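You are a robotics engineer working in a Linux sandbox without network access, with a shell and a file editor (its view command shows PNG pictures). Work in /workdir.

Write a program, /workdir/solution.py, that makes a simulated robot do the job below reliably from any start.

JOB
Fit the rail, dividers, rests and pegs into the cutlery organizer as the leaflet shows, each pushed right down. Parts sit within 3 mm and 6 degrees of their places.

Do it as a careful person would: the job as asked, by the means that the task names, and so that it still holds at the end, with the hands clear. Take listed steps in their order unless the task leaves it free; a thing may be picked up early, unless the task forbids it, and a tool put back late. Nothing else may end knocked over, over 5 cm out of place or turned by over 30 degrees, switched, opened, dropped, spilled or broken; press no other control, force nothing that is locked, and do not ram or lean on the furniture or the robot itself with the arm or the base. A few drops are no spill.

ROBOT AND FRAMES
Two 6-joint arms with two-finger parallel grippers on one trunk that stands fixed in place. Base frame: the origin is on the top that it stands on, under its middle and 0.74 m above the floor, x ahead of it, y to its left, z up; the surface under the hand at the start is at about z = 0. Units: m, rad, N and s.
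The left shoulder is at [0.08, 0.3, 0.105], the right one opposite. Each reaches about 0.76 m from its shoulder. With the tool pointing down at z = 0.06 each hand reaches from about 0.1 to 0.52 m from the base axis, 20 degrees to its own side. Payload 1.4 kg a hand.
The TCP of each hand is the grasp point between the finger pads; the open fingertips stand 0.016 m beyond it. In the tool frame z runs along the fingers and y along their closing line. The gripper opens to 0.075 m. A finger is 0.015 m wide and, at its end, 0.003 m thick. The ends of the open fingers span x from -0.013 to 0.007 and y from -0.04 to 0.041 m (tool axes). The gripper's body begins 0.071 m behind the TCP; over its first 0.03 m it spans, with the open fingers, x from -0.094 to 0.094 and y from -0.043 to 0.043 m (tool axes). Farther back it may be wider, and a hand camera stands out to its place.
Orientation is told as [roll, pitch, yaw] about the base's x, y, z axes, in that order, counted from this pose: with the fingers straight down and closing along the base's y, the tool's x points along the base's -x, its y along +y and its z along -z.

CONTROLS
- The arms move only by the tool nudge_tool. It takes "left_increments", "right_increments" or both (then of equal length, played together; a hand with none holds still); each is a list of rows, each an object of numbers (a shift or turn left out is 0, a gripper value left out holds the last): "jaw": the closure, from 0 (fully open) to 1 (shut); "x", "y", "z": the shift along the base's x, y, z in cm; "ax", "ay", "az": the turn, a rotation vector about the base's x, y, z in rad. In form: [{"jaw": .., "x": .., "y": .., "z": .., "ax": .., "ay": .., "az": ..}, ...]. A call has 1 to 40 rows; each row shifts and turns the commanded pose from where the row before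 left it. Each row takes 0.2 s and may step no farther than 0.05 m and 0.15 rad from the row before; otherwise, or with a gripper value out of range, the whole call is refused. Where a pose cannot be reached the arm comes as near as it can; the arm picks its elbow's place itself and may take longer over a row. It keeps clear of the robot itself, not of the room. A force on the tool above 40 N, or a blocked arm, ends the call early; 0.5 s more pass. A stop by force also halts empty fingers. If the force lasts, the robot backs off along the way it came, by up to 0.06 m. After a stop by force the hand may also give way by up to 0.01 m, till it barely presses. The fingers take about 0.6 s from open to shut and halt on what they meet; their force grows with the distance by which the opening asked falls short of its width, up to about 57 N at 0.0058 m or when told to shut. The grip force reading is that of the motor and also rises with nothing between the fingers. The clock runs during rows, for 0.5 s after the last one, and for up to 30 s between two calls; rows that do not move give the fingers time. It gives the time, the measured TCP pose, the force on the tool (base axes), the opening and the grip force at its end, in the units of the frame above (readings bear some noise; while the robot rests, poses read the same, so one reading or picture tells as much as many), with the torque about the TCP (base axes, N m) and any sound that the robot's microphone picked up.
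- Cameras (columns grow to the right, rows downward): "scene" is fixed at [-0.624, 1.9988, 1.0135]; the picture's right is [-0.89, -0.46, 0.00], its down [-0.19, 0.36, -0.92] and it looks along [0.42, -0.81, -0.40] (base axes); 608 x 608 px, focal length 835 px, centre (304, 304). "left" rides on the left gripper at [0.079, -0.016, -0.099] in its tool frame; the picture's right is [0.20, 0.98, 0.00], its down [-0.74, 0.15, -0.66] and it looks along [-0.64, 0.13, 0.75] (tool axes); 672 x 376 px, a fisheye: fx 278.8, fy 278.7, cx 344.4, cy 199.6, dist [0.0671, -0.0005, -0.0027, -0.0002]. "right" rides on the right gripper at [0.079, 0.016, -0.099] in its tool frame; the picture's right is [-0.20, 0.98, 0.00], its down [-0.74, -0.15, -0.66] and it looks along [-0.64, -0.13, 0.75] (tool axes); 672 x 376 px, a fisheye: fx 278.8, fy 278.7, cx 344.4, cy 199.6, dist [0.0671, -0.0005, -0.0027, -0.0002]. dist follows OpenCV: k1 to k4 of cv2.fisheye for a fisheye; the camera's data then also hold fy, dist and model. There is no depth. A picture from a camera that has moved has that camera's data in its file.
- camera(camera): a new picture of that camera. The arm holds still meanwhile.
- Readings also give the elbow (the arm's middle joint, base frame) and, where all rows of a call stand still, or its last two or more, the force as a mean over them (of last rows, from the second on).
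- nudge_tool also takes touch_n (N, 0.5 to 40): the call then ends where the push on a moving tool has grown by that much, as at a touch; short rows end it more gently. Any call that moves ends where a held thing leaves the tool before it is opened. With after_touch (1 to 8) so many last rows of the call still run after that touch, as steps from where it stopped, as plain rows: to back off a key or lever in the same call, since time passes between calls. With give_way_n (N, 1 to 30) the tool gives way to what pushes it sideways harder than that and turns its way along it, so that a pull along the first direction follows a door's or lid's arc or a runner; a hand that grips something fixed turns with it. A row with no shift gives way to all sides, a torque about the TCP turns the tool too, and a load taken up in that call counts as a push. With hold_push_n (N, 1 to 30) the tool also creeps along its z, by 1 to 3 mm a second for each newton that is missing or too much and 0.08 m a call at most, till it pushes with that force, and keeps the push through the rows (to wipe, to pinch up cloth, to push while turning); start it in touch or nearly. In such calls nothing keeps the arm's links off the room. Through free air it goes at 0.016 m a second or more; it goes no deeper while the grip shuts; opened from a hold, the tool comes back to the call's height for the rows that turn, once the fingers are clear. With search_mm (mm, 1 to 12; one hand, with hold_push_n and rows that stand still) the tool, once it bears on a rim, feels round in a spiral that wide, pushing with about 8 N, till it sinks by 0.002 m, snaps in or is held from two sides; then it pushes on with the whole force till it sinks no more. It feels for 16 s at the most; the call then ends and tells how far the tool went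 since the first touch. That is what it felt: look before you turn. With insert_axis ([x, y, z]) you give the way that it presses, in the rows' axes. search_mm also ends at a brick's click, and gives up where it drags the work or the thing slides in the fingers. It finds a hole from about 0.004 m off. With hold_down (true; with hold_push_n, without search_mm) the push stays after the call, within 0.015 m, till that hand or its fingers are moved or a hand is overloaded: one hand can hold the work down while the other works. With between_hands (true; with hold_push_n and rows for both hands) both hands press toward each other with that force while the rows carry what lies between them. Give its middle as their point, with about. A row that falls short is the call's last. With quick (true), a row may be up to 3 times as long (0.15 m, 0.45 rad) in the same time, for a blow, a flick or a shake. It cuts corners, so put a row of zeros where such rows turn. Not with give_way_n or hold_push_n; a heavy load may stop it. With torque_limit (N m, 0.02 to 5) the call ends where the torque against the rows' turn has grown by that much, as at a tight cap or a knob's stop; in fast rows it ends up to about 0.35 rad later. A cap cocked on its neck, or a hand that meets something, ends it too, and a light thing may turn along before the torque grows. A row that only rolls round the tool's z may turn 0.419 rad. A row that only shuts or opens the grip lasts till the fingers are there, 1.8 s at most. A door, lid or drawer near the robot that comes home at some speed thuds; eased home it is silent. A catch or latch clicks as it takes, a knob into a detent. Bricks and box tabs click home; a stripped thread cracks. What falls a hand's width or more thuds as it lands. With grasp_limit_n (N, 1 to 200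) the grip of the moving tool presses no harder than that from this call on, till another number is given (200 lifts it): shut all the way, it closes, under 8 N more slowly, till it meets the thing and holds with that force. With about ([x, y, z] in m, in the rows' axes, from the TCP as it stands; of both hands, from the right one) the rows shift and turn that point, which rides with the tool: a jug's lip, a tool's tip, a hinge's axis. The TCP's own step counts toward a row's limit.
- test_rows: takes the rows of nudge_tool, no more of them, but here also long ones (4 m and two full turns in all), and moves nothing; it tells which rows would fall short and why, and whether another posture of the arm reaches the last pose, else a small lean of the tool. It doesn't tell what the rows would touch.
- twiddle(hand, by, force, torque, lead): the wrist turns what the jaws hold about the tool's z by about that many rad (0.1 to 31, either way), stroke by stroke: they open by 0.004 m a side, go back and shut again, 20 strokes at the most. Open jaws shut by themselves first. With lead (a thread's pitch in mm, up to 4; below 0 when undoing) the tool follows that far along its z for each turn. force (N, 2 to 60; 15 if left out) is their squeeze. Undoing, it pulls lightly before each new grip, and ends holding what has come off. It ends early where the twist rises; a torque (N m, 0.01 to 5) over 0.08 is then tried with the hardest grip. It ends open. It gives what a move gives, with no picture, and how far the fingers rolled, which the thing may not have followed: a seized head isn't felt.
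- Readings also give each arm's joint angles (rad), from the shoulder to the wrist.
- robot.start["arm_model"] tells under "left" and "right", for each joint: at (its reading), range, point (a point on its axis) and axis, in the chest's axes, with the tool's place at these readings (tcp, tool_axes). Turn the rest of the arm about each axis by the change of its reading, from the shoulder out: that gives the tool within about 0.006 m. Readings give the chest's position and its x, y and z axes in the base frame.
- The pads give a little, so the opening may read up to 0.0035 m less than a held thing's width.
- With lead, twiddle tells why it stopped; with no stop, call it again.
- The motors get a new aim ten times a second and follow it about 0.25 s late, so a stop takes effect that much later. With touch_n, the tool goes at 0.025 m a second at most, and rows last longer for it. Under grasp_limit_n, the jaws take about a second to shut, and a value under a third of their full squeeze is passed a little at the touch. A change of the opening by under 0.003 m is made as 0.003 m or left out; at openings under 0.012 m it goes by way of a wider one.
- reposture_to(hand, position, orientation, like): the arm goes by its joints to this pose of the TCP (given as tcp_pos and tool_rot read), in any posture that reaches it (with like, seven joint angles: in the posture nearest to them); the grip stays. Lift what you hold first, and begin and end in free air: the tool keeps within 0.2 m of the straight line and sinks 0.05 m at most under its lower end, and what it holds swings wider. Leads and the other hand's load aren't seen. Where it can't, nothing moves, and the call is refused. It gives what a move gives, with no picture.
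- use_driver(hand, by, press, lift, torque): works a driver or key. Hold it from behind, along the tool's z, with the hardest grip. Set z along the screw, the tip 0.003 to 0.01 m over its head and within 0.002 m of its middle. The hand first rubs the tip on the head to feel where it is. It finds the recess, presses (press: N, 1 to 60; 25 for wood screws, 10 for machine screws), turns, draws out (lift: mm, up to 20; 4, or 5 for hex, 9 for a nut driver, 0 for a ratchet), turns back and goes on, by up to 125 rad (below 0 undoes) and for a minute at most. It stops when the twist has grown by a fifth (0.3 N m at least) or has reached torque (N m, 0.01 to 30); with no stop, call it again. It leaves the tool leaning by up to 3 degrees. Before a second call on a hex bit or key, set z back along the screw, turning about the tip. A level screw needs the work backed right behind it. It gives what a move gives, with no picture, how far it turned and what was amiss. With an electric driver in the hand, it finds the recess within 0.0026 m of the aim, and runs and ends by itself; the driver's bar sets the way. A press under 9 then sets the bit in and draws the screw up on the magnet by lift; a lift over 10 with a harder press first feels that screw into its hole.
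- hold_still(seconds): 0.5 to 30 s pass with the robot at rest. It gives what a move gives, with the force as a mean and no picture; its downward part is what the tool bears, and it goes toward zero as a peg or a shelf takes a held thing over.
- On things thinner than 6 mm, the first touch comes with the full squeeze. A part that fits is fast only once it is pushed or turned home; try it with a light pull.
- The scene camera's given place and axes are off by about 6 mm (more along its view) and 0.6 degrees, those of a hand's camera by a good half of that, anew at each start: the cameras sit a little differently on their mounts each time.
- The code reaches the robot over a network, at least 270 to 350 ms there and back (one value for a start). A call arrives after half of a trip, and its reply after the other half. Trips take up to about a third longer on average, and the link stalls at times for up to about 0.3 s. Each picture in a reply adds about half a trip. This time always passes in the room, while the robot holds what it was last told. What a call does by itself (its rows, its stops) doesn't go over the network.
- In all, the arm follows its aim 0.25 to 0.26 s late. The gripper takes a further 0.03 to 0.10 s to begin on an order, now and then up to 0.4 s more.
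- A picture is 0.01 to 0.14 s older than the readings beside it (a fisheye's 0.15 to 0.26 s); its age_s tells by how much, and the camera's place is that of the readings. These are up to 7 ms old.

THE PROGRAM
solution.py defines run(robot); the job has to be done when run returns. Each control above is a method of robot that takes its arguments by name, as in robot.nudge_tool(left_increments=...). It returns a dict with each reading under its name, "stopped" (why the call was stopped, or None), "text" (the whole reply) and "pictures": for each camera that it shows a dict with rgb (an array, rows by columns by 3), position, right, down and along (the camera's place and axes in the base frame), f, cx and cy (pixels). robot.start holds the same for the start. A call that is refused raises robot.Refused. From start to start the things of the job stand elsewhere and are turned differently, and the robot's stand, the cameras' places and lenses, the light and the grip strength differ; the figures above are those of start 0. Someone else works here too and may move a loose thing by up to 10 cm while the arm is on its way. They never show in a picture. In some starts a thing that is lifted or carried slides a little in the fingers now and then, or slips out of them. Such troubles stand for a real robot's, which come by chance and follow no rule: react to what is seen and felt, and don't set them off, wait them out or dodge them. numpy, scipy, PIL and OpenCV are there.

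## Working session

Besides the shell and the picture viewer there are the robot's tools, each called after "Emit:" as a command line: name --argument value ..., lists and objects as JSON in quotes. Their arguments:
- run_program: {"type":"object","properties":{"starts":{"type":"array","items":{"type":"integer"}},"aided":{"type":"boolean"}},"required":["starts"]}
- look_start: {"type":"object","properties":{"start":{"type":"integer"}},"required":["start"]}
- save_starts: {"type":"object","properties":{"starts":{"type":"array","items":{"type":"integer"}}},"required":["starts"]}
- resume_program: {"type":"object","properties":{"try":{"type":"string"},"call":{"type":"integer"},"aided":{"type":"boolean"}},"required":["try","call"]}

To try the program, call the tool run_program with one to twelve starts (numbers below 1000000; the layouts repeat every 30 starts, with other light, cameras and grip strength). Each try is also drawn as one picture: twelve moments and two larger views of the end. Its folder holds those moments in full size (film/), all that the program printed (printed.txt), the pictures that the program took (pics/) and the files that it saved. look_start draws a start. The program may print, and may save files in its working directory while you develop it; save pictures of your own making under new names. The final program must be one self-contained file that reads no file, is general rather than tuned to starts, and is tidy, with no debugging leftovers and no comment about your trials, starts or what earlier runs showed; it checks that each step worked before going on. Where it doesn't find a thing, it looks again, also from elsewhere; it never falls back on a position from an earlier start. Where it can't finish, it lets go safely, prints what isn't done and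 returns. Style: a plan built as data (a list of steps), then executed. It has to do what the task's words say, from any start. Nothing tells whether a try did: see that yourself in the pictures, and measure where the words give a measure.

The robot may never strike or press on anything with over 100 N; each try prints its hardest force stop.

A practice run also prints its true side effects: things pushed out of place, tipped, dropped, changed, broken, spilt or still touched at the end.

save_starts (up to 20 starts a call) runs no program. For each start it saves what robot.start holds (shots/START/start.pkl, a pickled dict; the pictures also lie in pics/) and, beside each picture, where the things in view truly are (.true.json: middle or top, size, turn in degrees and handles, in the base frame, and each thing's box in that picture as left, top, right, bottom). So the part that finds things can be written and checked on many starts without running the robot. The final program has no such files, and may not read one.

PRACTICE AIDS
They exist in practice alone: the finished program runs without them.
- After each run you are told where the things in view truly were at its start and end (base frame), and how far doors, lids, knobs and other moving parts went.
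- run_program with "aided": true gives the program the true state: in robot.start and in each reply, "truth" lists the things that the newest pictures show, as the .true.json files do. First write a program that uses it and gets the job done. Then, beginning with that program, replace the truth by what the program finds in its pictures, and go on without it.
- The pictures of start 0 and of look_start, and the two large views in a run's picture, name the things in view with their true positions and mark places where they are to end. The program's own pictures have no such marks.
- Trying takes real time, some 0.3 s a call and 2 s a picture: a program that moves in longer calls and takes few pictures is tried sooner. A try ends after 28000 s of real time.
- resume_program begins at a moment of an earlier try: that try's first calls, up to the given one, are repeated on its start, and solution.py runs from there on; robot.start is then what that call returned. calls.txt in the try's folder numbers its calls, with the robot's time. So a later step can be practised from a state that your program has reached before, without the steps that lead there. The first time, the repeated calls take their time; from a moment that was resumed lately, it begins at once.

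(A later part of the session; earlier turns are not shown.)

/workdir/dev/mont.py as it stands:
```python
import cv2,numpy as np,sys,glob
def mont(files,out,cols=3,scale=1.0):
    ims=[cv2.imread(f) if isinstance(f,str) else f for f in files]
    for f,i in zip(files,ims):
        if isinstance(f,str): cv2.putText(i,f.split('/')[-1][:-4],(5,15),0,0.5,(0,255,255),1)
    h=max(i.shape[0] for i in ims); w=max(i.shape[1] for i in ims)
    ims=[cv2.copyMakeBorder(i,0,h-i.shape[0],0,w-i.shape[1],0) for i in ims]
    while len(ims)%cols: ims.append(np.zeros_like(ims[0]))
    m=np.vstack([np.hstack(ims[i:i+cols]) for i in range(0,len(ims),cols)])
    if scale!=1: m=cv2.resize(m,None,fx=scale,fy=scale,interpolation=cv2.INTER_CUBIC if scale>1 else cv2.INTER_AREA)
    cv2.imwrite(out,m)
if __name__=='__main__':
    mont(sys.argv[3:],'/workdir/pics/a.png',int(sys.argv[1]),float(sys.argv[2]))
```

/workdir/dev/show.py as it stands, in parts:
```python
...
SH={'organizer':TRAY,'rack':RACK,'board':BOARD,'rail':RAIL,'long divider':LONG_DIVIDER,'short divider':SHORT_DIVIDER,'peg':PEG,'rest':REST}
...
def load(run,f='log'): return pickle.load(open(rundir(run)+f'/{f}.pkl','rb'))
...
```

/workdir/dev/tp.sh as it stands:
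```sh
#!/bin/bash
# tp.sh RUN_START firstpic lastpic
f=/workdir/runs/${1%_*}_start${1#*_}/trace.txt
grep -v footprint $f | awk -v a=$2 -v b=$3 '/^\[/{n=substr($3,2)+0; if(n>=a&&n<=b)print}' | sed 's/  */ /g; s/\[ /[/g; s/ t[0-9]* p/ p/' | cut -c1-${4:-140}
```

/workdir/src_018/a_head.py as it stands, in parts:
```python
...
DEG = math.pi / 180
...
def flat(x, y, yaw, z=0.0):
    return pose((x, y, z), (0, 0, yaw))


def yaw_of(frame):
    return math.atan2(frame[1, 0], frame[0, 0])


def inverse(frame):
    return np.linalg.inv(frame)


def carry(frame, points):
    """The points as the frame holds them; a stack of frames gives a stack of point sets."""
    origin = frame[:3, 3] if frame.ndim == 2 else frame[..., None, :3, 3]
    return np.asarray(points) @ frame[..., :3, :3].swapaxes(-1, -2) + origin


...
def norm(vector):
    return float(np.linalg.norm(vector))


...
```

```bash
cd /workdir; cat src/a_head.py src/b_shapes.py src/c_vision.py
```

```text
"""Assemble the cutlery organizer: rail, dividers, rests and pegs, in the leaflet's order.

The arm's readings are some millimetres and degrees off, so every part is placed by
sight: the hand camera fits solid models of the things to their edges, and those fits
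also calibrate the arms as the work goes on. Lengths are in metres, angles in radians.
"""
import collections
import contextlib
import functools
import itertools
import math

import cv2
import numpy as np

MM = 1e-3
DEG = math.pi / 180
HANDS = ("left", "right")
UP = np.array([0.0, 0.0, 1.0])


class Trouble(Exception):
    """Something didn't go as it should; the text says what."""


class Lost(Trouble):
    """A thing isn't where it was thought to be."""

    def __init__(self, thing):
        super().__init__(f"the {thing.name} isn't where it was")
        self.thing = thing


# ---------------------------------------------------------------- poses

def rotation(vector):
    return cv2.Rodrigues(np.asarray(vector, float))[0]


def rotvec(matrix):
    axis = np.array([matrix[2, 1] - matrix[1, 2], matrix[0, 2] - matrix[2, 0], matrix[1, 0] - matrix[0, 1]]) / 2
    sine, cosine = np.linalg.norm(axis), (np.trace(matrix[:3, :3]) - 1) / 2
    if cosine < -0.99:
        return cv2.Rodrigues(np.array(matrix[:3, :3]))[0].ravel()
    return axis if sine < 1e-9 else axis * math.atan2(sine, cosine) / sine


def pose(position=(0, 0, 0), turn=(0, 0, 0)):
    result = np.eye(4)
    result[:3, :3] = rotation(turn) if np.ndim(turn) == 1 else turn
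    result[:3, 3] = position
    return result


def shift(x=0.0, y=0.0, z=0.0):
    return pose((x, y, z))


def turn(x=0.0, y=0.0, z=0.0):
    return pose(turn=(x, y, z))


def flat(x, y, yaw, z=0.0):
    return pose((x, y, z), (0, 0, yaw))


def yaw_of(frame):
    return math.atan2(frame[1, 0], frame[0, 0])


def inverse(frame):
    return np.linalg.inv(frame)


def carry(frame, points):
    """The points as the frame holds them; a stack of frames gives a stack of point sets."""
    origin = frame[:3, 3] if frame.ndim == 2 else frame[..., None, :3, 3]
    return np.asarray(points) @ frame[..., :3, :3].swapaxes(-1, -2) + origin


def twist(frame):
    """A small pose as six numbers: rotation vector, then shift."""
    return np.concatenate([rotvec(frame), frame[:3, 3]])


def untwist(numbers):
    return pose(numbers[3:], numbers[:3])


def skew(vector):
    x, y, z = vector
    return np.array([[0, -z, y], [z, 0, -x], [-y, x, 0]])


def adjoint(frame):
    result = np.zeros((6, 6))
    result[:3, :3] = result[3:, 3:] = frame[:3, :3]
    result[3:, :3] = skew(frame[:3, 3]) @ frame[:3, :3]
    return result


def spread(degrees, millimetres, axes=np.eye(4)):
    """Covariance of a twist whose turns and shifts along these axes have the given deviations."""
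    root = adjoint(axes) * np.concatenate([np.broadcast_to(degrees, 3) * DEG, np.broadcast_to(millimetres, 3) * MM])
    return root @ root.T


def level(frame):
    """The base's axes as seen from the frame."""
    return pose(turn=frame[:3, :3].T)


def unit(vectors):
    return vectors / np.maximum(np.linalg.norm(vectors, axis=-1, keepdims=True), 1e-12)


def norm(vector):
    return float(np.linalg.norm(vector))


def wrap(angle):
    return (angle + math.pi) % (2 * math.pi) - math.pi


def along(corners, spacing):
    """Evenly spaced points on a line through the corners; the first three numbers of each are its place."""
    corners = np.array(corners, float)
    marks = np.cumsum(np.linalg.norm(np.diff(corners[:, :3], axis=0, prepend=corners[:1, :3]), axis=1))
    stops = np.linspace(0, marks[-1], math.ceil(marks[-1] / spacing) + 1)
    return np.stack([np.interp(stops, marks, column) for column in corners.T], 1)

# ---------------------------------------------------------------- shapes

class Shape:
    """A solid of boxes, upright rods and drilled holes, given in mm in its own frame.

    A box is (x0, x1, y0, y1, z0, z1), a rod (x, y, radius, z0, z1), a hole (x, y, radius, z).
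    `tone` names the picture channel in which the solid stands out. A part that is carried has
    `balls` (x, y, z, radius) that outline it, and looks the same at each of `turns` turns about z.
    """

    def __init__(self, boxes=(), rods=(), holes=(), tone="wood", balls=(), turns=1):
        self.boxes = np.array(boxes, float).reshape(-1, 3, 2) * MM
        self.rods = np.array(rods, float).reshape(-1, 5) * MM
        self.holes = np.array(holes, float).reshape(-1, 4) * MM
        self.balls = np.array(balls, float).reshape(-1, 4) * MM
        self.tone, self.turns = tone, np.array([turn(z=2 * math.pi * k / turns) for k in range(turns)])
        staves = [[(x - r * a, x + r * a), (y - r * b, y + r * b), (z0, z1)]
                  for x, y, r, z0, z1 in self.rods for a, b in ((0.92, 0.38), (0.7, 0.7), (0.38, 0.92))]
        self.solids = np.concatenate([self.boxes, np.reshape(staves, (-1, 3, 2))])
        self.low, self.high = self.solids[:, :, 0].min(0), self.solids[:, :, 1].max(0)
        self.corners = np.array(list(itertools.product(*zip(self.low, self.high))))
        self.edges = self._box_edges()

    def contains(self, points):
        inside = (points[:, None] > self.solids[:, :, 0]) & (points[:, None] < self.solids[:, :, 1])
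        return inside.all(2).any(1)

    def _box_edges(self):
        """Points on the outer edges: place, direction, the two faces' normals and the spacing."""
        axes, found = np.eye(3), [np.zeros((0, 13))]
        for box, axis, ends in itertools.product(self.boxes, range(3), itertools.product((0, 1), repeat=2)):
            length = box[axis, 1] - box[axis, 0]
            count = max(1, round(length / (1.5 * MM)))
            across = [k for k in range(3) if k != axis]
            points = np.zeros((count, 3))
            points[:, axis] = box[axis, 0] + (np.arange(count) + 0.5) * length / count
            points[:, across] = box[across, ends]
            first, second = (axes[k] * (2 * end - 1) for k, end in zip(across, ends))
            for way in (first + second, first - second, second - first):
                points = points[~self.contains(points + 0.2 * MM * way)]
            tail = np.concatenate([axes[axis], first, second, [length / count]])
            found.append(np.hstack([points, np.tile(tail, (len(points), 1))]))
        return np.vstack(found)

    def outline(self, eye, up):
        """Edge points that face `eye`: place, step along the edge, and the way to its brighter side."""
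        edges = [self.edges]
        angles = np.arange(32) * math.pi / 16
        ring = np.stack([np.cos(angles), np.sin(angles), 0 * angles], 1)
        tangent = np.cross(UP, ring)
        for x, y, radius, z0, z1 in self.rods:
            for z, end in ((z0, -1), (z1, 1)):
                edges.append(np.hstack([(x, y, z) + radius * ring, tangent, ring,
                                        np.tile([0, 0, end, radius * math.pi / 16], (32, 1))]))
        places, ways, first, second, steps = np.split(np.vstack(edges), [3, 6, 9, 12], axis=1)
        sight = unit(eye - places)
        facing = np.stack([(sight * first).sum(1), (sight * second).sum(1)], 1)
        faces_up = np.stack([first @ up, second @ up], 1) > 0.7
        seen = facing > 0.03
        loose = len(self.balls) > 0
        lit = seen & faces_up & (seen[:, ::-1] | (not loose)) if self.tone == "wood" else seen & ~seen[:, ::-1]
        bright = -(lit[:, :1] * second + lit[:, 1:] * first)
        keep = seen.any(1) & ((places[:, 2] > 1 * MM) | loose)
        parts = [(places[keep], (ways * steps)[keep], bright[keep])]
        for x, y, radius, z0, z1 in self.rods:
            offset = eye[:2] - (x, y)
            if norm(offset) > 1.5 * radius:
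                heights = np.arange(z0 + MM, z1, 1.5 * MM)
                for side in (-1, 1):
                    angle = math.atan2(offset[1], offset[0]) + side * math.acos(radius / norm(offset))
                    out = np.tile([math.cos(angle), math.sin(angle), 0], (len(heights), 1))
                    parts.append(((x, y, 0) + radius * out + heights[:, None] * UP, 0 * out + 1.5 * MM * UP, -out))
        for x, y, radius, z in self.holes:
            parts.append(((x, y, z) + radius * ring, tangent * radius * math.pi / 6, ring))
        return [np.vstack(column) for column in zip(*parts)]

    def hides(self, points, eye):
        """Which of the points this solid hides from the eye."""
        hidden = crosses(points, eye, np.stack([self.low, self.high], 1)[None])
        hidden[hidden] = crosses(points[hidden], eye, self.solids)
        return hidden

    def distance(self, points, limit):
        """How far the points are from this solid; a rough figure where that is over the limit."""
        result = np.linalg.norm(points - np.clip(points, self.low, self.high), axis=-1)
        near = result < limit
        close = points[near][:, None]
        outside = close - np.clip(close, self.solids[:, :, 0], self.solids[:, :, 1])
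        result[near] = np.sqrt(np.einsum("nbk,nbk->nb", outside, outside).min(1))
        return result


class Fingertips:
    """The outline of the two open fingers, as the hand's camera sees it, in the tool frame."""

    tone = "dark"

    def __init__(self, corners, opening):
        corners = np.array(corners, float) * MM + (0, opening / 2, 0)
        places = np.concatenate([np.linspace(a, b, 20, endpoint=False) + (b - a) / 40 for a, b in zip(corners, corners[1:])])
        steps = np.repeat(np.diff(corners, axis=0) / 20, 20, axis=0)
        inward = unit(corners[[0, -1]].mean(0) - places)
        self.parts = [np.vstack([part, part * (1, -1, 1)]) for part in (places, steps, inward)]

    def outline(self, eye, up):
        return self.parts

    def hides(self, points, eye):
        return np.zeros(len(points), bool)


def crosses(points, eye, boxes):
    """Whether the line from each point to the eye passes through one of the boxes."""
    sight = eye - points
    sight = 1 / np.where(abs(sight) < 1e-9, 1e-9, sight)
    enter, leave = np.zeros((len(points), len(boxes))), 1.0
    for k in range(3):
        a = (boxes[:, k, 0] + 0.25 * MM - points[:, k, None]) * sight[:, k, None]
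        b = (boxes[:, k, 1] - 0.25 * MM - points[:, k, None]) * sight[:, k, None]
        enter, leave = np.maximum(enter, np.minimum(a, b)), np.minimum(leave, np.maximum(a, b))
    return (enter < leave).any(1)


def between(start, end, gaps, width=7.2):
    """The stretches that remain of start..end when gaps are cut at these places."""
    marks = [start] + [gap + side * width / 2 for gap in gaps for side in (-1, 1)] + [end]
    return list(zip(marks[::2], marks[1::2]))


def plate(length, notches, open_upward, tone="wood"):
    """A plate along x, 6 mm thick and 44 mm high, with its origin in the middle of its lower edge."""
    whole, cut = ((0, 22), (22, 44)) if open_upward else ((22, 44), (0, 22))
    end = length / 2
    boxes = [(-end, end, -2.9, 2.9, *whole)] + [(*piece, -2.9, 2.9, *cut) for piece in between(-end, end, notches)]
    return Shape(boxes, tone=tone, balls=along([(3 - end, 0, 41, 3), (3 - end, 0, 3, 3), (end - 3, 0, 3, 3), (end - 3, 0, 41, 3)], 7))


# The tray's frame is that of the leaflet's view from above: x to the right, y toward the rail.
FLOOR, RIM, RAIL_Y = 15.2, 59.0, 62.0
SLOTS = (-122.0, -64.0, -6.0, 56.0, 118.0)
GRID = {(row, column): (22.5 + 44 * column, 35.5 - 44 * row) for row in range(4) for column in range(4)}
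REST_HOLES = ((-152.5, 10.0), (-93.0, 10.0), (-35.0, 10.0))
TRAY = Shape(
    [(-191, 191, -131, 131, 0, FLOOR), (-191, 191, 125.2, 131, 0, RIM), (-191, 191, -131, -125.2, 0, RIM),
     (-191, -185.5, -131, 131, 0, RIM), (185.5, 191, -131, 131, 0, RIM)]
    + [(*piece, 120.2, 125.2, 0, RIM) for piece in between(-185.5, 185.5, SLOTS)]
    + [(*piece, -125.2, -120.2, 0, RIM) for piece in between(-185.5, 185.5, SLOTS[:3])]
    + [(*wall, *piece, 0, RIM) for wall in ((-185.5, -180.3), (180.3, 185.5))
       for piece in between(-125.2, 125.2, [RAIL_Y])],
    holes=[(x, y, 4.1, FLOOR) for x, y in (*GRID.values(), *REST_HOLES)])

# The rack that holds the long plates, and the board with the holder of the short ones.
RACK_SLOTS = (-60, -20, 20, 60)
RACK = Shape([(-90, 90, -80, 80, 0, 6)]
             + [(*bar, *piece, 0, 20.8) for bar in ((-90, -70), (70, 90)) for piece in between(-80, 80, RACK_SLOTS, 9.5)])
BOARD_TOP = 15.7
PEG_HOLES = tuple(itertools.product((-45, 10), (-55, 0, 55)))
BOARD = Shape([(-130, 35, -90, 90, 0, BOARD_TOP), (40, 130, -90, 90, 0, 6)]
              + [(75, 115, *piece, 0, 20.7) for piece in between(-90, 90, (-35, 35), 9.7)],
              holes=[(x, y, 4.6, BOARD_TOP) for x, y in PEG_HOLES + ((-105, 60), (-105, 0), (-105, -60))])

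# Pegs and rests have their origin where the pin leaves the body.
PIN = 10
RAIL = plate(368, SLOTS, True, "cherry")
LONG_DIVIDER = plate(248, [RAIL_Y], False)
SHORT_DIVIDER = plate(73, [-25.5], False)
PIN_BALL = (0, 0, 3 - PIN, 3)
PEG = Shape(rods=[(0, 0, 8.9, 0, 61.7), (0, 0, 7, 1, 65.8)], tone="walnut", turns=24,
            balls=[PIN_BALL] + [(0, 0, z, 9) for z in range(4, 62, 8)])
REST = Shape([(-22.8, 22.8, -8.9, 8.9, 0, 19.7)] + [(x - 2.9, x + 2.9, -8.9, 8.9, 0, 29.8) for x in (-19.9, 0, 19.9)],
             tone="walnut", turns=2,
             balls=[PIN_BALL] + [(x, y, z, 3) for x in (-20, -10, 0, 10, 20) for y in (-6, 6) for z in (3, 27)])
PINNED = (PEG, REST)
FINGERTIPS = Fingertips([(7, 10.8, -20), (7, 7.3, -11.6), (6.6, 2.8, 15.8), (6.6, 0, 15.8), (-4.4, 0, 15.8),
                         (-18.5, 0.45, 2), (-30.6, 0.45, -16)], 75.1 * MM)

# ---------------------------------------------------------------- pictures

TONES = ("wood", "cherry", "walnut", "dark")
FINGER_TIP = np.array([(7, 0, 16), (7, 2.8, 16), (-5, 0, 16), (-5, 2.8, 16), (-19, 0, 2), (-19, 2, 2),
                       (7, 0, -12), (7, 7.3, -12), (-28, 0, -12), (-28, 3, -12)]) * MM
FINGER_ROOT = np.array([(7, 0, -12), (7, 7.3, -12), (-28, 0, -12), (-28, 3, -12), (7, 24, -50), (7, 0, -50),
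                        (7, 25, -66), (7, 0, -66), (-75, 0, -66), (-75, 10, -66)]) * MM
PALM = np.array([(x, y, z) for x in (7, -90) for y in (-48, 48) for z in (-66, -100)]) * MM


class Picture:
    """One camera picture, with the channels and the edge search that the fits need."""

    def __init__(self, data):
        self.rgb = np.asarray(data["rgb"]).astype(np.float32)
        self.size = np.array(self.rgb.shape[1::-1])
        self.focal = np.array([data["f"], data.get("fy", data["f"])])
        self.centre = np.array([data["cx"], data["cy"]])
        self.dist = data.get("dist")
        self.given = pose(data["position"], np.stack([data["right"], data["down"], data["along"]], 1))
        self.blind = cv2.dilate((cv2.blur(self.rgb.max(2), (5, 5)) < 6).astype(np.uint8), np.ones((9, 9), np.uint8))
        self._slopes = {}

    def _bend(self, angle):
        if self.dist is None:
            return np.tan(np.minimum(angle, 1.4))
        square, k = np.minimum(angle, 1.6) ** 2, self.dist
        return angle * (1 + square * (k[0] + square * (k[1] + square * (k[2] + square * k[3]))))

    def project(self, points):
        radius = np.maximum(np.hypot(points[..., 0], points[..., 1]), 1e-12)
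        scale = self._bend(np.arctan2(radius, points[..., 2])) / radius
        return points[..., :2] * scale[..., None] * self.focal + self.centre

    def rays(self, pixels):
        offset = (np.asarray(pixels) - self.centre) / self.focal
        radius = np.maximum(np.linalg.norm(offset, axis=-1), 1e-12)
        table = np.linspace(0, 1.4, 700)
        angle = np.interp(radius, self._bend(table), table)
        return np.concatenate([offset * (np.sin(angle) / radius)[..., None], np.cos(angle)[..., None]], -1)

    def cover_gripper(self, mount, opening):
        """Mark the pixels that the hand itself fills; `mount` is the camera's pose in the tool frame."""
        pieces = [(piece + (0, opening / 2, 0)) * (1, side, 1) for piece in (FINGER_TIP, FINGER_ROOT) for side in (-1, 1)]
        mask = np.zeros_like(self.blind)
        for piece in pieces + [PALM]:
            for a, b, c in itertools.combinations(carry(inverse(mount), piece), 3):
                sides = np.linspace([a, b, c], [b, c, a], 5, axis=1).reshape(-1, 3)
                cv2.fillPoly(mask, [np.rint(self.project(sides)).astype(np.int32)], 1)
        self.blind |= cv2.dilate(mask, cv2.getStructuringElement(cv2.MORPH_ELLIPSE, (7, 7)))
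        self._slopes.clear()

    def open_at(self, pixels):
        inside = ((pixels > 3) & (pixels < self.size - 4)).all(-1)
        column, row = np.where(inside[..., None], pixels, 0).round().astype(int).T
        return inside & (self.blind[row, column] == 0).T

    def levels(self):
        """Log-scale pictures, one below the other, in which each of the TONES is bright."""
        red, green, blue = cv2.split(self.rgb)
        return np.vstack([np.log(np.maximum(red - 0.3 * blue, 0) + 15),
                          2.5 * np.log((red + 8) / (green + 8)),
                          1.5 * np.log((red + 8) * (blue + 8) / (green + 8) ** 2),
                          -np.log(self.rgb.max(2) + 15)]).astype(np.float32)

    def slopes(self, blur):
        """Direction of the levels' slope at each pixel, with a length near 1 at clear edges."""
        if blur not in self._slopes:
            known = np.tile(1 - self.blind.astype(np.float32), (len(TONES), 1))
            smooth = cv2.GaussianBlur(self.levels * known, (0, 0), blur) / (cv2.GaussianBlur(known, (0, 0), blur) + 1e-4)
            across, down = (cv2.Sobel(smooth, -1, k, 1 - k) * known * (0.3 * blur) for k in (1, 0))
            length = np.sqrt(across ** 2 + down ** 2 + 0.12 ** 2)
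            self._slopes[blur] = cv2.merge([across / length, down / length])
        return self._slopes[blur]

    def find_edges(self, pixels, normals, signed, layer, reach):
        """For each point, the offset along its normal to the likeliest edge, and how clear that is (0 to 1)."""
        step = 0.25 if reach < 3 else 0.5
        offsets = np.arange(-reach - 1.5, reach + 1.6, step, dtype=np.float32)
        line = pixels[:, None].astype(np.float32) + offsets[:, None] * normals[:, None].astype(np.float32)
        along = (normals[:, None, ::-1] * (1, -1)).astype(np.float32)
        colour = sum(cv2.remap(self.rgb, line + k * along, None, cv2.INTER_CUBIC) for k in (-1.2, 0, 1.2)) / 3
        level = cv2.remap(self.levels, line + layer[:, None], None, cv2.INTER_LINEAR)
        span = round(1.5 / step)
        change = np.linalg.norm(colour[:, span:] - colour[:, :-span], axis=2)
        contrast = change / (np.linalg.norm(colour[:, span:] + colour[:, :-span], axis=2) / 2 + 40)
        wrong_way = signed[:, None] & (level[:, span:] - level[:, :-span] < -0.02)
        offsets = (offsets[span:] + offsets[:-span])[1:-1] / 2
        before, peak, after = change[:, :-2], change[:, 1:-1], change[:, 2:]
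        clear = np.clip((contrast[:, 1:-1] - 0.025) / 0.06, 0, 1) * (peak >= before) * (peak > after)
        clear *= np.where(wrong_way[:, 1:-1], 0.15, 1) * np.sqrt(peak / (peak.max(1, keepdims=True) + 1e-6))
        best = np.arange(len(pixels)), (clear * np.exp(-0.5 * (offsets / (0.7 * reach)) ** 2)).argmax(1)
        vertex = 0.5 * (before - after)[best] / np.minimum((before - 2 * peak + after)[best], -1e-6)
        return offsets[best[1]] + step * np.clip(vertex, -1, 1), clear[best]


class Fit:
    """A model's pose in the camera's frame, how well the picture bears it out, and how sharp it is."""

    def __init__(self, frame, support=0.0, count=0, information=None, cost=0.0):
        self.frame, self.support, self.count, self.information, self.cost = frame, support, count, information, cost

    @property
    def merit(self):
        return self.support * self.count / (self.count + 15) - 0.004 * self.cost


class Contour:
    """The visible edge points of a model at one pose, spaced evenly in the picture.

    A model is a list of (shape, pose in the model's frame). `screens` are the other solids
    that may hide it, as (shape, pose in the camera's frame).
    """

    def __init__(self, picture, model, frame, up, screens, limit):
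        self.picture = picture
        pieces = []
        for shape, local in model:
            back = inverse(frame @ local)
            places, steps, bright = shape.outline(back[:3, 3], back[:3, :3] @ up)
            pieces.append((carry(local, places), steps @ local[:3, :3].T, bright @ local[:3, :3].T,
                           np.full(len(places), TONES.index(shape.tone))))
        places, steps, bright, tones = map(np.concatenate, zip(*pieces))
        points = carry(frame, places)
        pixels = picture.project(points)
        lengths = np.linalg.norm(picture.project(points + steps @ frame[:3, :3].T) - pixels, axis=1)
        lengths *= picture.open_at(pixels) & (points[:, 2] > 0.02)
        keep = self._thin(lengths, max(1.5, lengths.sum() / (2.5 * limit)))
        for shape, where in [(shape, frame @ local) for shape, local in model] + list(screens):
            back = inverse(where)
            keep = keep[~shape.hides(carry(back, points[keep]), back[:3, 3])]
        keep = keep[self._thin(np.ones(len(keep)), max(1, len(keep) / limit))]
        self.places, self.steps, self.bright = places[keep], steps[keep], bright[keep]
        self.signed = self.bright.any(1)
        self.layer = (tones[keep, None] * (0, picture.size[1])).astype(np.float32)

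    @staticmethod
    def _thin(lengths, spacing):
        return np.flatnonzero(np.diff(np.floor(np.cumsum(lengths) / spacing), prepend=0))

    def at(self, frame):
        """Pixels, their normals toward the bright side, and the pixels' change with a twist of the pose."""
        points = carry(frame, self.places)
        pixels = self.picture.project(points)
        by_shift = np.stack([(self.picture.project(points + 1e-5 * way) - pixels) / 1e-5 for way in np.eye(3)], 2)
        in_picture = by_shift @ frame[:3, :3]
        normals = unit(np.einsum("nij,nj->ni", in_picture, self.steps))[:, ::-1] * (1, -1)
        normals[np.einsum("ni,nij,nj->n", normals, in_picture, self.bright) < 0] *= -1
        return pixels, normals, np.concatenate([np.cross(points[:, None], by_shift), by_shift], 2)


def fit_model(picture, model, guess, doubt, up, screens=(), draws=4000, starts=5):
    """Fit the model near `guess` (covariance `doubt`); all poses and `up` are in the camera's frame."""
    contour = Contour(picture, model, guess, up, screens, 260)
    if len(contour.places) < 12:
        return Fit(guess)
    doubt = doubt + 1e-12 * np.eye(6)
    fits = [refine(picture, model, start, guess, doubt, up, screens, (5, 3, 2), 300)
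            for start in rough_poses(picture, contour, guess, doubt, draws, starts)]
    best = max(fits, key=lambda fit: fit.merit)
    return refine(picture, model, best.frame, guess, doubt, up, screens, (2, 1.5, 1.2), 900)


def rough_poses(picture, contour, guess, doubt, draws, starts):
    """Try many poses on the blurred picture and give the best few that differ."""
    pixels, normals, motion = contour.at(guess)
    root = np.linalg.cholesky(doubt)
    motion = (motion @ root).reshape(-1, 6).astype(np.float32)
    gauge = motion.T @ motion / len(pixels)
    random = np.random.default_rng(1)

    def scores(trials, blur):
        moved = (trials.astype(np.float32) @ motion.T).reshape(len(trials), -1, 2) + pixels.astype(np.float32)
        np.clip(moved[..., 1], 0, picture.size[1] - 1, out=moved[..., 1])
        slope = cv2.remap(picture.slopes(blur), moved + contour.layer, None, cv2.INTER_NEAREST)
        across = slope[..., 0] * normals[:, 0].astype(np.float32) + slope[..., 1] * normals[:, 1].astype(np.float32)
        return (across * np.where(contour.signed, abs(across), 0.5 * across)).mean(1) - 0.003 * (trials ** 2).sum(1)

    def distinct(trials, values, count, apart):
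        chosen = []
        while len(chosen) < count and np.isfinite(values.max()):
            chosen.append(trials[values.argmax()])
            gaps = trials - chosen[-1]
            values = np.where(((gaps @ gauge) * gaps).sum(1) > apart ** 2, values, -np.inf)
        return np.array(chosen)

    if np.trace(gauge) < 2 ** 2:
        return [guess]
    trials = 1.2 * random.standard_normal((draws, 6))
    trials[0] = 0
    leaders = distinct(trials, scores(trials, 3.5 if np.trace(gauge) > 8 ** 2 else 2), 4 * starts, 4)
    for blur, width in ((3.5, 2.5), (2, 1.5), (2, 1), (1.2, 0.7)):
        near = np.linalg.cholesky(np.linalg.inv(gauge / width ** 2 + 2 * np.eye(6)))
        trials = leaders[:, None] + random.standard_normal((len(leaders), 60, 6)) @ near.T
        trials[:, 0] = leaders
        values = scores(trials.reshape(-1, 6), blur).reshape(len(leaders), -1)
        leaders = trials[np.arange(len(leaders)), values.argmax(1)]
    return [untwist(root @ trial) @ guess for trial in distinct(leaders, values.max(1), starts, 2.5)]


def refine(picture, model, frame, guess, doubt, up, screens, reaches, limit):
    """Pull the pose onto the nearest edges, by robust least squares."""
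    contour = Contour(picture, model, frame, up, screens, limit)
    if len(contour.places) < 12:
        return Fit(frame)
    prior = np.linalg.inv(doubt)
    for reach in reaches:
        pixels, normals, motion = contour.at(frame)
        offsets, clear = picture.find_edges(pixels, normals, contour.signed, contour.layer, reach)
        rows, away, step = np.einsum("ni,nij->nj", normals, motion), twist(frame @ inverse(guess)), np.zeros(6)
        trust = min(1, 100 / len(pixels)) / (0.25 * reach) ** 2
        for _ in range(5):
            weights = trust * clear / (1 + ((offsets - rows @ step) / (0.3 * reach)) ** 2) ** 2
            information = rows.T @ (rows * weights[:, None])
            step = np.linalg.solve(information + prior, rows.T @ (weights * offsets) - prior @ away)
        frame = untwist(step) @ frame
    tolerance = np.hypot(0.55, 0.2 * MM * np.linalg.norm(rows[:, 3:], axis=1))
    support = np.average(np.minimum(2 * clear, 1) * np.exp(-0.5 * ((offsets - rows @ step) / tolerance) ** 2),
                         weights=np.where(contour.signed, 1, 0.6))
    return Fit(frame, support, len(pixels), information, (away + step) @ prior @ (away + step))
```

```bash
cd /workdir/dev; COLS=2 CROP=220,120,480,330 python3 show.py 023_40 2.2 109 110 113 113r 122 122r
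```

```text
242
```

View /workdir/pics/a.png

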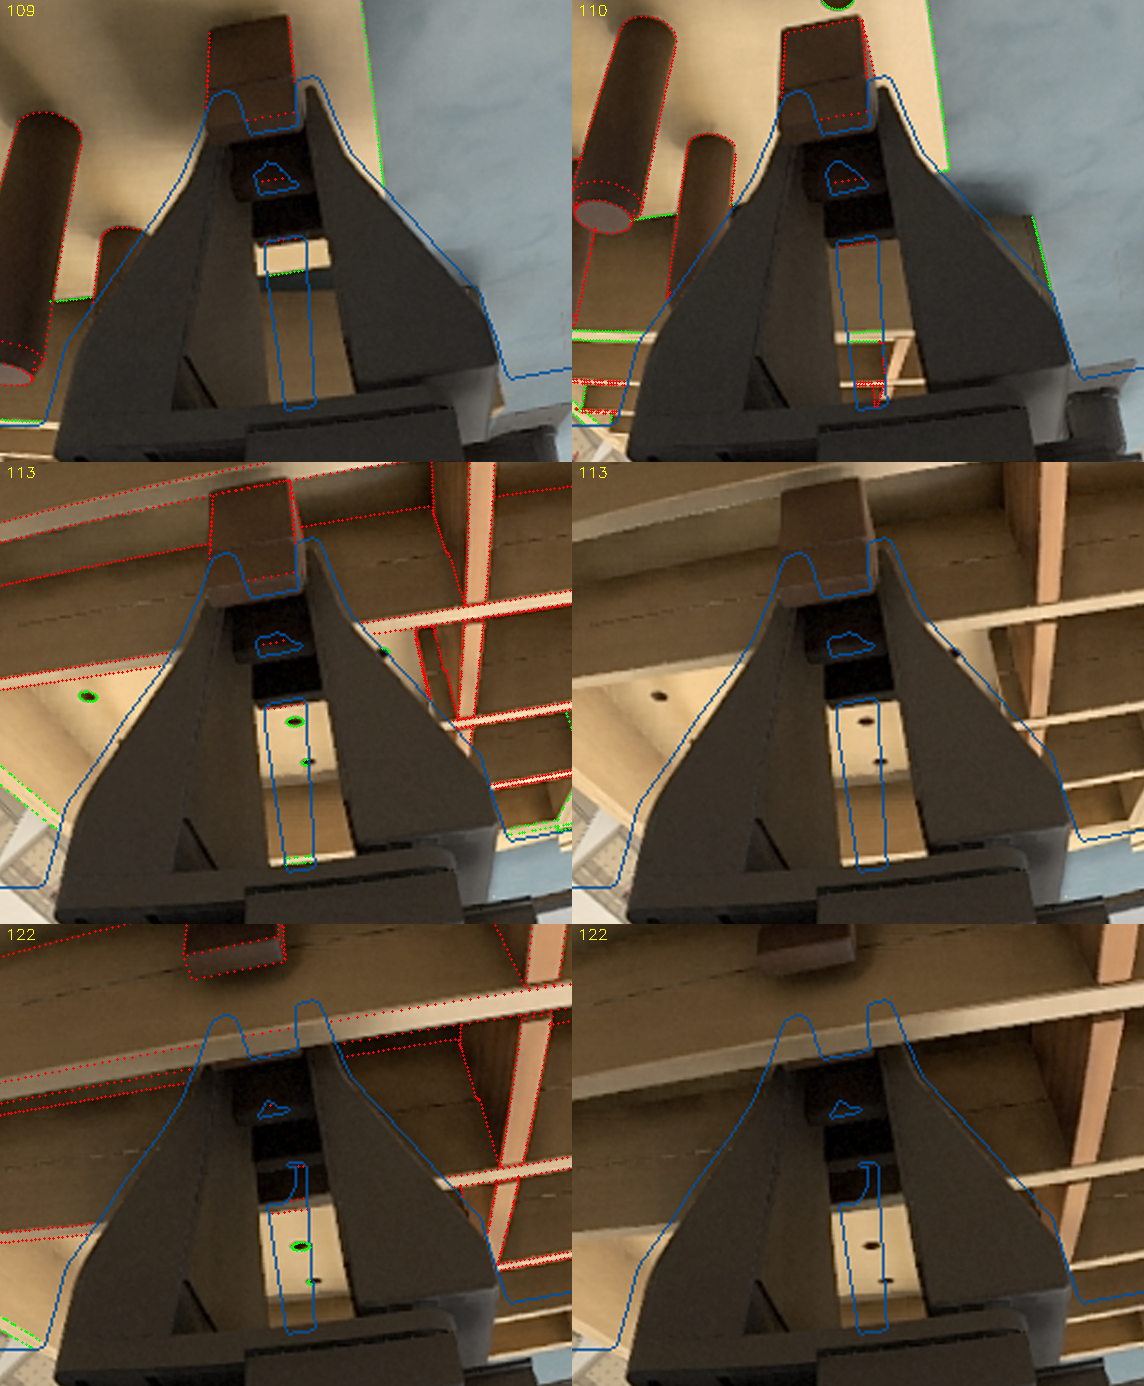

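```bash
cd /workdir/dev; cat lib.py | head -40; cat > e1.py <<'E'
from show import *
import sys
run=sys.argv[1]; L=load(run)
def tf(t): return flat(*t['centre'][:2],t['yaw']*DEG)
for i in range(int(sys.argv[2]),int(sys.argv[3])):
    e=L[i]; T=e['truth']
    if e['load'] is None: continue
    n,F=e['things'][e['load']]; sh=SH[n]
    tr=[t for t in T if t['name']=='cutlery organizer']
    if not tr: continue
    TF=tf(tr[0]); BF=e['things'][0][1]
    mid=(sh.low+sh.high)/2
    if n in('rest','peg'): mid=np.array([0,0,(sh.high[2]-0.01)/2])
    b=carry(inverse(BF)@F,mid)
    c=min([t for t in T if n.split()[-1] in t['name']],key=lambda t:norm(carry(inverse(TF),t['centre'])-b))
    print(i,n,'bel',b*1000,'true-bel',(carry(inverse(TF),c['centre'])-b)*1000,'yaw bel %.1f true %.1f'%(yaw_of(inverse(BF)@F)/DEG,c['yaw']-tr[0]['yaw']),np.array(c['size'])*1000,'tilt',(inverse(BF)@F)[:2,2]/DEG)
E
python3 e1.py 023_40 90 128; python3 -c "
from show import *
L=load('023_40'); print([t for t in L[113]['truth'] if 'rest' in t['name']])"
```

```text
import sys,glob,pickle,json,time,os
import numpy as np,cv2
np.set_printoptions(precision=3,suppress=True,linewidth=170)
for _f in sorted(glob.glob('/workdir/src/*.py')): exec(compile(open(_f).read(),_f,'exec'))
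sys.path.insert(0,'/workdir/dev')
from mont import mont
def loadpic(f):
    j=json.load(open(f[:-4]+'.json')); j['rgb']=cv2.imread(f)[...,::-1]; return Picture(j)
def overlay(pic,items,k=1.5,gamma=0.75,crop=None,label=None):
    im=(255*(pic.rgb[...,::-1]/255.)**gamma).astype(np.uint8); im=np.ascontiguousarray(im)
    cs,_=cv2.findContours(pic.blind,cv2.RETR_LIST,cv2.CHAIN_APPROX_NONE); cv2.drawContours(im,cs,-1,(160,80,0),1)
    im=cv2.resize(im,None,fx=k,fy=k,interpolation=cv2.INTER_CUBIC)
    for it in items:
        shape,frame,col=it[:3]; up=it[3] if len(it)>3 else frame[:3,2]; scr=it[4] if len(it)>4 else ()
        c=Contour(pic,shape if isinstance(shape,list) else [(shape,np.eye(4))],frame,up,scr,700)
        for (u,v),sg in zip((pic.project(carry(frame,c.places))+0.5)*k-0.5,c.signed):
            cv2.circle(im,(int(round(u)),int(round(v))),1 if k>=2 else 0,col,-1)
            if k<2: im[int(round(v)):int(round(v))+2,int(round(u))]=col
    if crop: x0,y0,x1,y1=[int(v*k) for v in crop]; im=im[y0:y1,x0:x1].copy()
    if label: cv2.putText(im,label,(5,15),0,0.5,(0,255,255),1)
    return im
def ortho(pic,frame,org,ex,ey,xr,yr,res=0.4,grid=10,gamma=0.75):
    """rectify on a plane of the object frame (mm)"""
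    xs=np.arange(xr[0],xr[1],res); ys=np.arange(yr[1],yr[0],-res)
    X,Y=np.meshgrid(xs,ys); P=(np.array(org)+X[...,None]*np.array(ex)+Y[...,None]*np.array(ey))*MM
    m=pic.project(carry(frame,P)).astype(np.float32)
    im=cv2.remap(np.ascontiguousarray((255*(pic.rgb[...,::-1]/255.)**gamma).astype(np.uint8)),m[...,0],m[...,1],cv2.INTER_CUBIC)
    for x in np.arange(np.ceil(xr[0]/grid),xr[1]/grid)*grid:
        u=int(round((x-xr[0])/res))
        if round(x/grid)%2==0: cv2.putText(im,'%d'%round(x),(u-12,12),0,0.35,(0,255,255))
        for y in np.arange(np.ceil(yr[0]/grid),yr[1]/grid)*grid:
            cv2.circle(im,(u,int(round((yr[1]-y)/res))),1,(0,0,255),-1)
    for y in np.arange(np.ceil(yr[0]/grid),yr[1]/grid)*grid:
        if round(y/grid)%2==0: cv2.putText(im,'%d'%round(y),(0,int(round((yr[1]-y)/res))+4),0,0.35,(0,255,255))
    return im

I4=np.eye(4)
def tune(build,v0,views,sig=3.0,reaches=(5,4,3,2.5,2,1.5,1.5),names=None,start=None):
    """build(v)->model; views: list of [pic, frame, doubt, up, screens]; refines v and the frames"""
    from scipy.spatial import cKDTree
93 rest bel [-452.873  -78.628   58.757] true-bel [0.981 2.03  0.243] yaw bel -29.8 true -30.0 [46. 18. 40.] tilt [0.625 0.125]
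94 rest bel [-153.206    9.093  107.494] true-bel [ 0.173  1.19  -0.494] yaw bel 0.5 true 0.0 [46. 18. 40.] tilt [ 0.358 -0.199]
95 rest bel [-151.798    9.986   74.708] true-bel [-0.507  1.51   0.292] yaw bel 0.1 true 0.0 [46. 18. 40.] tilt [-0.273 -0.08 ]
96 rest bel [-152.801   10.223   39.948] true-bel [0.496 1.273 0.052] yaw bel 0.3 true 0.0 [46. 18. 40.] tilt [0.083 0.049]
97 rest bel [-152.492    9.204   24.995] true-bel [0.429 1.321 0.005] yaw bel -0.2 true -1.0 [46. 18. 40.] tilt [0.05  0.202]
101 rest bel [-276.497  236.836   59.692] true-bel [ 1.855  0.78  -0.692] yaw bel -17.5 true -18.0 [46. 18. 40.] tilt [ 0.8   -0.579]
102 rest bel [-92.501  11.086 108.27 ] true-bel [ 0.102 -0.113 -0.27 ] yaw bel -0.3 true -1.0 [46. 18. 40.] tilt [ 0.124 -0.591]
103 rest bel [-93.555   9.644  74.143] true-bel [ 0.428  0.116 -0.143] yaw bel 0.1 true 0.0 [46. 18. 40.] tilt [0.259 0.37 ]
104 rest bel [-92.79   10.013  39.892] true-bel [ 0.633 -0.01   0.108] yaw bel 0.2 true 0.0 [46. 18. 40.] tilt [0.219 0.129]
105 rest bel [-93.472  10.354  25.679] true-bel [ 0.103  0.377 -0.679] yaw bel -0.1 true -1.0 [46. 18. 40.] tilt [-0.205 -0.013]
110 rest bel [-322.757   29.824   61.594] true-bel [-3.434  1.185  2.406] yaw bel 14.0 true -166.0 [46. 18. 40.] tilt [-1.501 -0.532]
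111 rest bel [-35.601   9.616 106.704] true-bel [-3.926  0.11   2.296] yaw bel 0.0 true -180.0 [46. 18. 40.] tilt [ 0.52  -0.317]
112 rest bel [-33.822  10.142  73.882] true-bel [-3.765  0.068  3.118] yaw bel 0.2 true -180.0 [46. 18. 40.] tilt [-0.073  0.089]
113 rest bel [-35.643  10.096  65.574] true-bel [-4.126  0.6    3.426] yaw bel -0.1 true -181.0 [46. 18. 40.] tilt [-0.334  0.323]
114 rest bel [-34.491   9.796  72.732] true-bel [-4.066  0.172  3.268] yaw bel -0.0 true -181.0 [46. 18. 40.] tilt [0.035 0.185]
115 rest bel [-34.342   9.905  65.601] true-bel [-4.215  0.063  3.399] yaw bel -0.1 true -181.0 [46. 18. 40.] tilt [-0.388  0.454]
116 rest bel [-33.587   9.746  74.307] true-bel [-3.999  0.465  2.693] yaw bel -0.0 true -181.0 [46. 18. 40.] tilt [-0.172  0.404]
117 rest bel [-33.966  10.204  65.648] true-bel [-3.62   0.007  3.352] yaw bel -0.1 true -181.0 [46. 18. 40.] tilt [-0.545  0.285]
118 rest bel [-33.346  10.025  73.835] true-bel [-4.241  0.186  3.165] yaw bel -0.1 true -181.0 [46. 18. 40.] tilt [-0.302  0.167]
119 rest bel [-35.922  10.161  65.726] true-bel [-3.847  0.536  3.274] yaw bel -0.1 true -181.0 [46. 18. 40.] tilt [-0.425  0.128]
120 rest bel [-35.314  10.128  73.31 ] true-bel [-4.455  0.569  2.69 ] yaw bel -0.1 true -181.0 [46. 18. 40.] tilt [-0.406  0.13 ]
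121 rest bel [-32.944  10.294  40.055] true-bel [-3.673  0.158  2.945] yaw bel -0.1 true -181.0 [46. 18. 40.] tilt [-0.223  0.093]
122 rest bel [-34.372   9.234  31.595] true-bel [-4.185  0.735  3.405] yaw bel -0.0 true -181.0 [46. 18. 40.] tilt [-0.275  0.158]
123 rest bel [-35.92    9.968  70.297] true-bel [-3.849  0.729  2.703] yaw bel -0.0 true -181.0 [46. 18. 40.] tilt [ 0.381 -0.086]
124 rest bel [-32.439   8.937  40.782] true-bel [-3.935  0.545  3.218] yaw bel -0.2 true -181.0 [46. 18. 40.] tilt [-0.084 -0.167]
125 rest bel [-34.015  10.072  39.815] true-bel [-3.572  0.138  3.185] yaw bel -0.2 true -181.0 [46. 18. 40.] tilt [-0.276 -0.222]
126 rest bel [-34.32   10.407  31.52 ] true-bel [-4.479  0.532  3.48 ] yaw bel -0.1 true -181.0 [46. 18. 40.] tilt [-0.307  0.38 ]
127 rest bel [-34.261  10.28   39.865] true-bel [-3.567  0.9    3.135] yaw bel -0.2 true -181.0 [46. 18. 40.] tilt [-0.002  0.263]
[{'name': 'cutlery rest', 'centre': [0.276, 0.001, 0.025], 'size': [0.046, 0.018, 0.04], 'yaw': 75.0, 'tilt': 0, 'foot_top_z': [0.006, 0.045]}, {'name': 'cutlery rest', 'centre': [0.289, 0.053, 0.069], 'size': [0.046, 0.018, 0.04], 'yaw': -105.0, 'tilt': 2, 'foot_top_z': [0.048, 0.089]}, {'name': 'cutlery rest', 'centre': [0.262, -0.056, 0.025], 'size': [0.046, 0.018, 0.04], 'yaw': 75.0, 'tilt': 0, 'foot_top_z': [0.006, 0.045]}]
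```

```bash
cd /workdir/dev; cat > e2.py <<'E'
from lib import *
for s in range(30):
    T=[]
    for f in glob.glob(f'/workdir/shots/{s}/pics/*.true.json'):
        j=json.load(open(f)); j=j if isinstance(j,list) else j.get('things',j)
        for t in j:
            if not any(u['name']==t['name'] and norm(np.array(u['centre'])-t['centre'])<0.003 for u in T): T.append(t)
    b=[t for t in T if 'board' in t['name'] or 'stand' in t['name']]
    if s==0: print(set(t['name'] for t in T))
    pegs=np.array([t['centre'] for t in T if 'peg' in t['name'] and 'board' not in t['name']])
    o=pegs[:,:2].min(0)-(-0.045,-0.055) if len(pegs) else np.zeros(2)
    print(s,' '.join('(%d,%d z%d y%d t%d)'%(*(np.array(t['centre'][:2])-o)*1000,t['centre'][2]*1000,t['yaw'],t['tilt']) for t in T if 'rest' in t['name']))
E
python3 e2.py; cd ..; dev/tp.sh 023_40 5 12
```

```text
{'cutlery rest', 'dish peg', 'long divider', 'short divider', 'cutlery organizer', 'cross rail'}
0 (-164,27 z9 y-75 t90) (-218,-33 z20 y177 t0) (-55,-144 z20 y-14 t0)
1 (-164,201 z20 y13 t0) (-193,74 z20 y-101 t0) (-256,-100 z20 y75 t0)
2 (-111,125 z9 y-169 t90) (-104,0 z25 y-90 t0) (-124,-168 z20 y-93 t0)
3 (-169,100 z20 y-154 t0) (-199,-95 z20 y-155 t0) (-108,-154 z20 y17 t0)
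4 (-153,62 z20 y63 t0) (-289,93 z20 y-123 t0) (-289,-41 z20 y-34 t0)
5 (-164,83 z9 y87 t90) (-268,51 z20 y150 t0) (-247,-22 z20 y-48 t0)
6 (-210,-16 z20 y114 t0) (-165,-128 z20 y-149 t0)
7 (-151,71 z20 y58 t0) (-104,0 z25 y-90 t0) (-36,-146 z20 y57 t0)
8 (-185,71 z20 y-106 t0) (-6,-139 z20 y-143 t0)
9 (-104,60 z25 y-90 t0) (-212,-7 z20 y159 t0) (-102,-149 z20 y-28 t0)
10 (-292,100 z20 y58 t0) (-104,0 z25 y-90 t0) (-31,-147 z20 y46 t0)
11 (-288,183 z20 y119 t0) (-158,52 z9 y-97 t90)
12 (-108,115 z9 y-20 t90) (-142,17 z20 y83 t0) (-27,-146 z20 y160 t0)
13 (-234,178 z20 y-13 t0) (-104,0 z25 y-90 t0) (-61,-114 z20 y-117 t0)
14 (-237,97 z20 y7 t0) (-253,-45 z20 y105 t0) (-35,-147 z20 y-124 t0)
15 (-274,132 z20 y151 t0) (-104,0 z25 y-90 t0) (-212,3 z20 y-5 t0)
16 (-104,60 z25 y-90 t0) (-156,-16 z20 y162 t0) (-224,-25 z20 y-22 t0)
17 (-144,61 z20 y137 t27) (-157,-28 z20 y165 t0) (-43,-203 z20 y-80 t0)
18 (-301,199 z20 y80 t0) (-111,-159 z20 y-177 t0)
19 (-104,60 z25 y-90 t0) (-227,111 z20 y-124 t0) (-67,-167 z20 y-153 t0)
20 (-296,141 z20 y-34 t0) (-104,0 z25 y-90 t0) (-201,-17 z20 y-59 t0)
21 (-269,140 z20 y38 t0) (-186,88 z20 y-177 t0) (-66,-180 z20 y174 t0)
22 (-176,51 z9 y-57 t90) (-279,127 z20 y26 t0) (-40,-167 z20 y-155 t0)
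23 (-238,111 z20 y-93 t0) (-105,0 z25 y-90 t0) (-263,-59 z20 y163 t0)
24 (-192,193 z20 y-163 t0) (-251,135 z20 y39 t0) (-218,-96 z20 y-64 t0)
25 (-62,114 z9 y175 t90) (-191,71 z20 y80 t0) (21,-169 z20 y-129 t0)
26 (-181,138 z20 y-59 t0) (-183,32 z20 y151 t0) (-159,-81 z20 y64 t0)
27 (-163,121 z20 y-125 t0) (-175,-19 z9 y110 t90) (-305,-32 z20 y136 t0)
28 (-219,64 z20 y149 t0) (-244,-18 z20 y-16 t0) (-71,-152 z20 y59 t0)
29 (-244,49 z20 y-20 t0) (-104,0 z25 y-90 t0) (-63,-127 z9 y0 t90)
[11 p5] find_fixture organizer [325. 120.]
[14 p6] fit organizer 0.79 n900 c11 [-1. 4.1 -0.7 3.4 2.4 0.7] 
[14 p6] find_fixture rack [325. 400.]
[16 p7] fit rack 0.79 n899 c2 [-1.9 1.4 4. -0.1 -0.7 0.5] 
[16 p7] find_fixture board [325. -230.]
[19 p8] fit board 0.72 n900 c6 [-1.2 0.2 2.9 -1.8 -3. -0.5] 
[19 p8] fit =========== cross rail
[19 p8] find rest
[19 p8] find_part rest [173.2 -222.2 -1000. ]
[21 p9] fit board 0.82 n449 c12 [-1.9 8.2 -0.3 1.9 1.9 -0.1] 
[21 p9] examine [194.7 -224.3 20. ]
[23 p10] fit rest 0.59 n215 c12 [2.6 3.6 3.9 0.4 0. -4.6] 
[23 p10] find rest
[23 p10] find_part rest [173.2 -222.2 -1000. ]
[23 p10] examine [273.1 -373.2 20. ]
[25 p11] fit rest 0.82 n192 c1 [0.8 0.4 -0.2 -0.1 -0.4 -0.4] 
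[25 p11] find rest
[25 p11] find_part rest [173.2 -222.2 -1000. ]
[28 p12] fit board 0.67 n900 c12 [23.5 2.6 7.2 -0.4 0.1 -1.3] 
[28 p12] examine [11.3 -116.1 20. ]
```

```bash
cd /workdir; for s in 34 45 46 47; do echo == $s; grep -E "TROUBLE|STOP|\] find |JAM|=====" runs/023_start$s/trace.txt | grep -v "TROUBLE in put" | awk '/=====/{h=$0;next} /JAM/{j[h]++; next} {print} END{for(k in j)print j[k],"jams",k}' | cut -c1-150 | sed 1,3d; done
```

```text
== 34
[291 t772 p75] TROUBLE in insert the right arm is at the end of its reach
4 jams [600 t1579 p136] fit =========== rest 1
3 jams [375 t987 p92] fit =========== long divider 2
13 jams [115 t344 p33] fit =========== long divider 1
1 jams [782 t2042 p175] fit =========== peg 1
== 45
[458 t1237 p104] TROUBLE in pick the rest isn't where it was
[458 t1237 p104] find rest
2 jams [18 t76 p8] fit =========== cross rail
== 46
[400 t1035 p90] STOP/SOUND None ['left hand out of reach, approached as far as the arm can: row 24 (row 24: the arm would meet the other arm; short by
[400 t1035 p90] TROUBLE in pick the left arm was stopped: out of reach
1 jams [316 t813 p72] fit =========== rest 1
== 47
[367 t993 p84] TROUBLE in pick the rest isn't where it was
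[370 t1000 p84] find rest
[454 t1240 p103] TROUBLE in pick the rest isn't where it was
[454 t1240 p103] find rest
[468 t1282 p109] TROUBLE in pick the rest isn't where it was
[471 t1289 p109] find rest
[535 t1492 p136] TROUBLE in find_part a rest can't be found
[535 t1492 p136] TROUBLE in find a rest can't be found
[535 t1492 p136] find rest
[540 t1511 p138] TROUBLE in pick the rest isn't where it was
[540 t1511 p138] find rest
6 jams [450 t1223 p102] fit =========== rest 3
```

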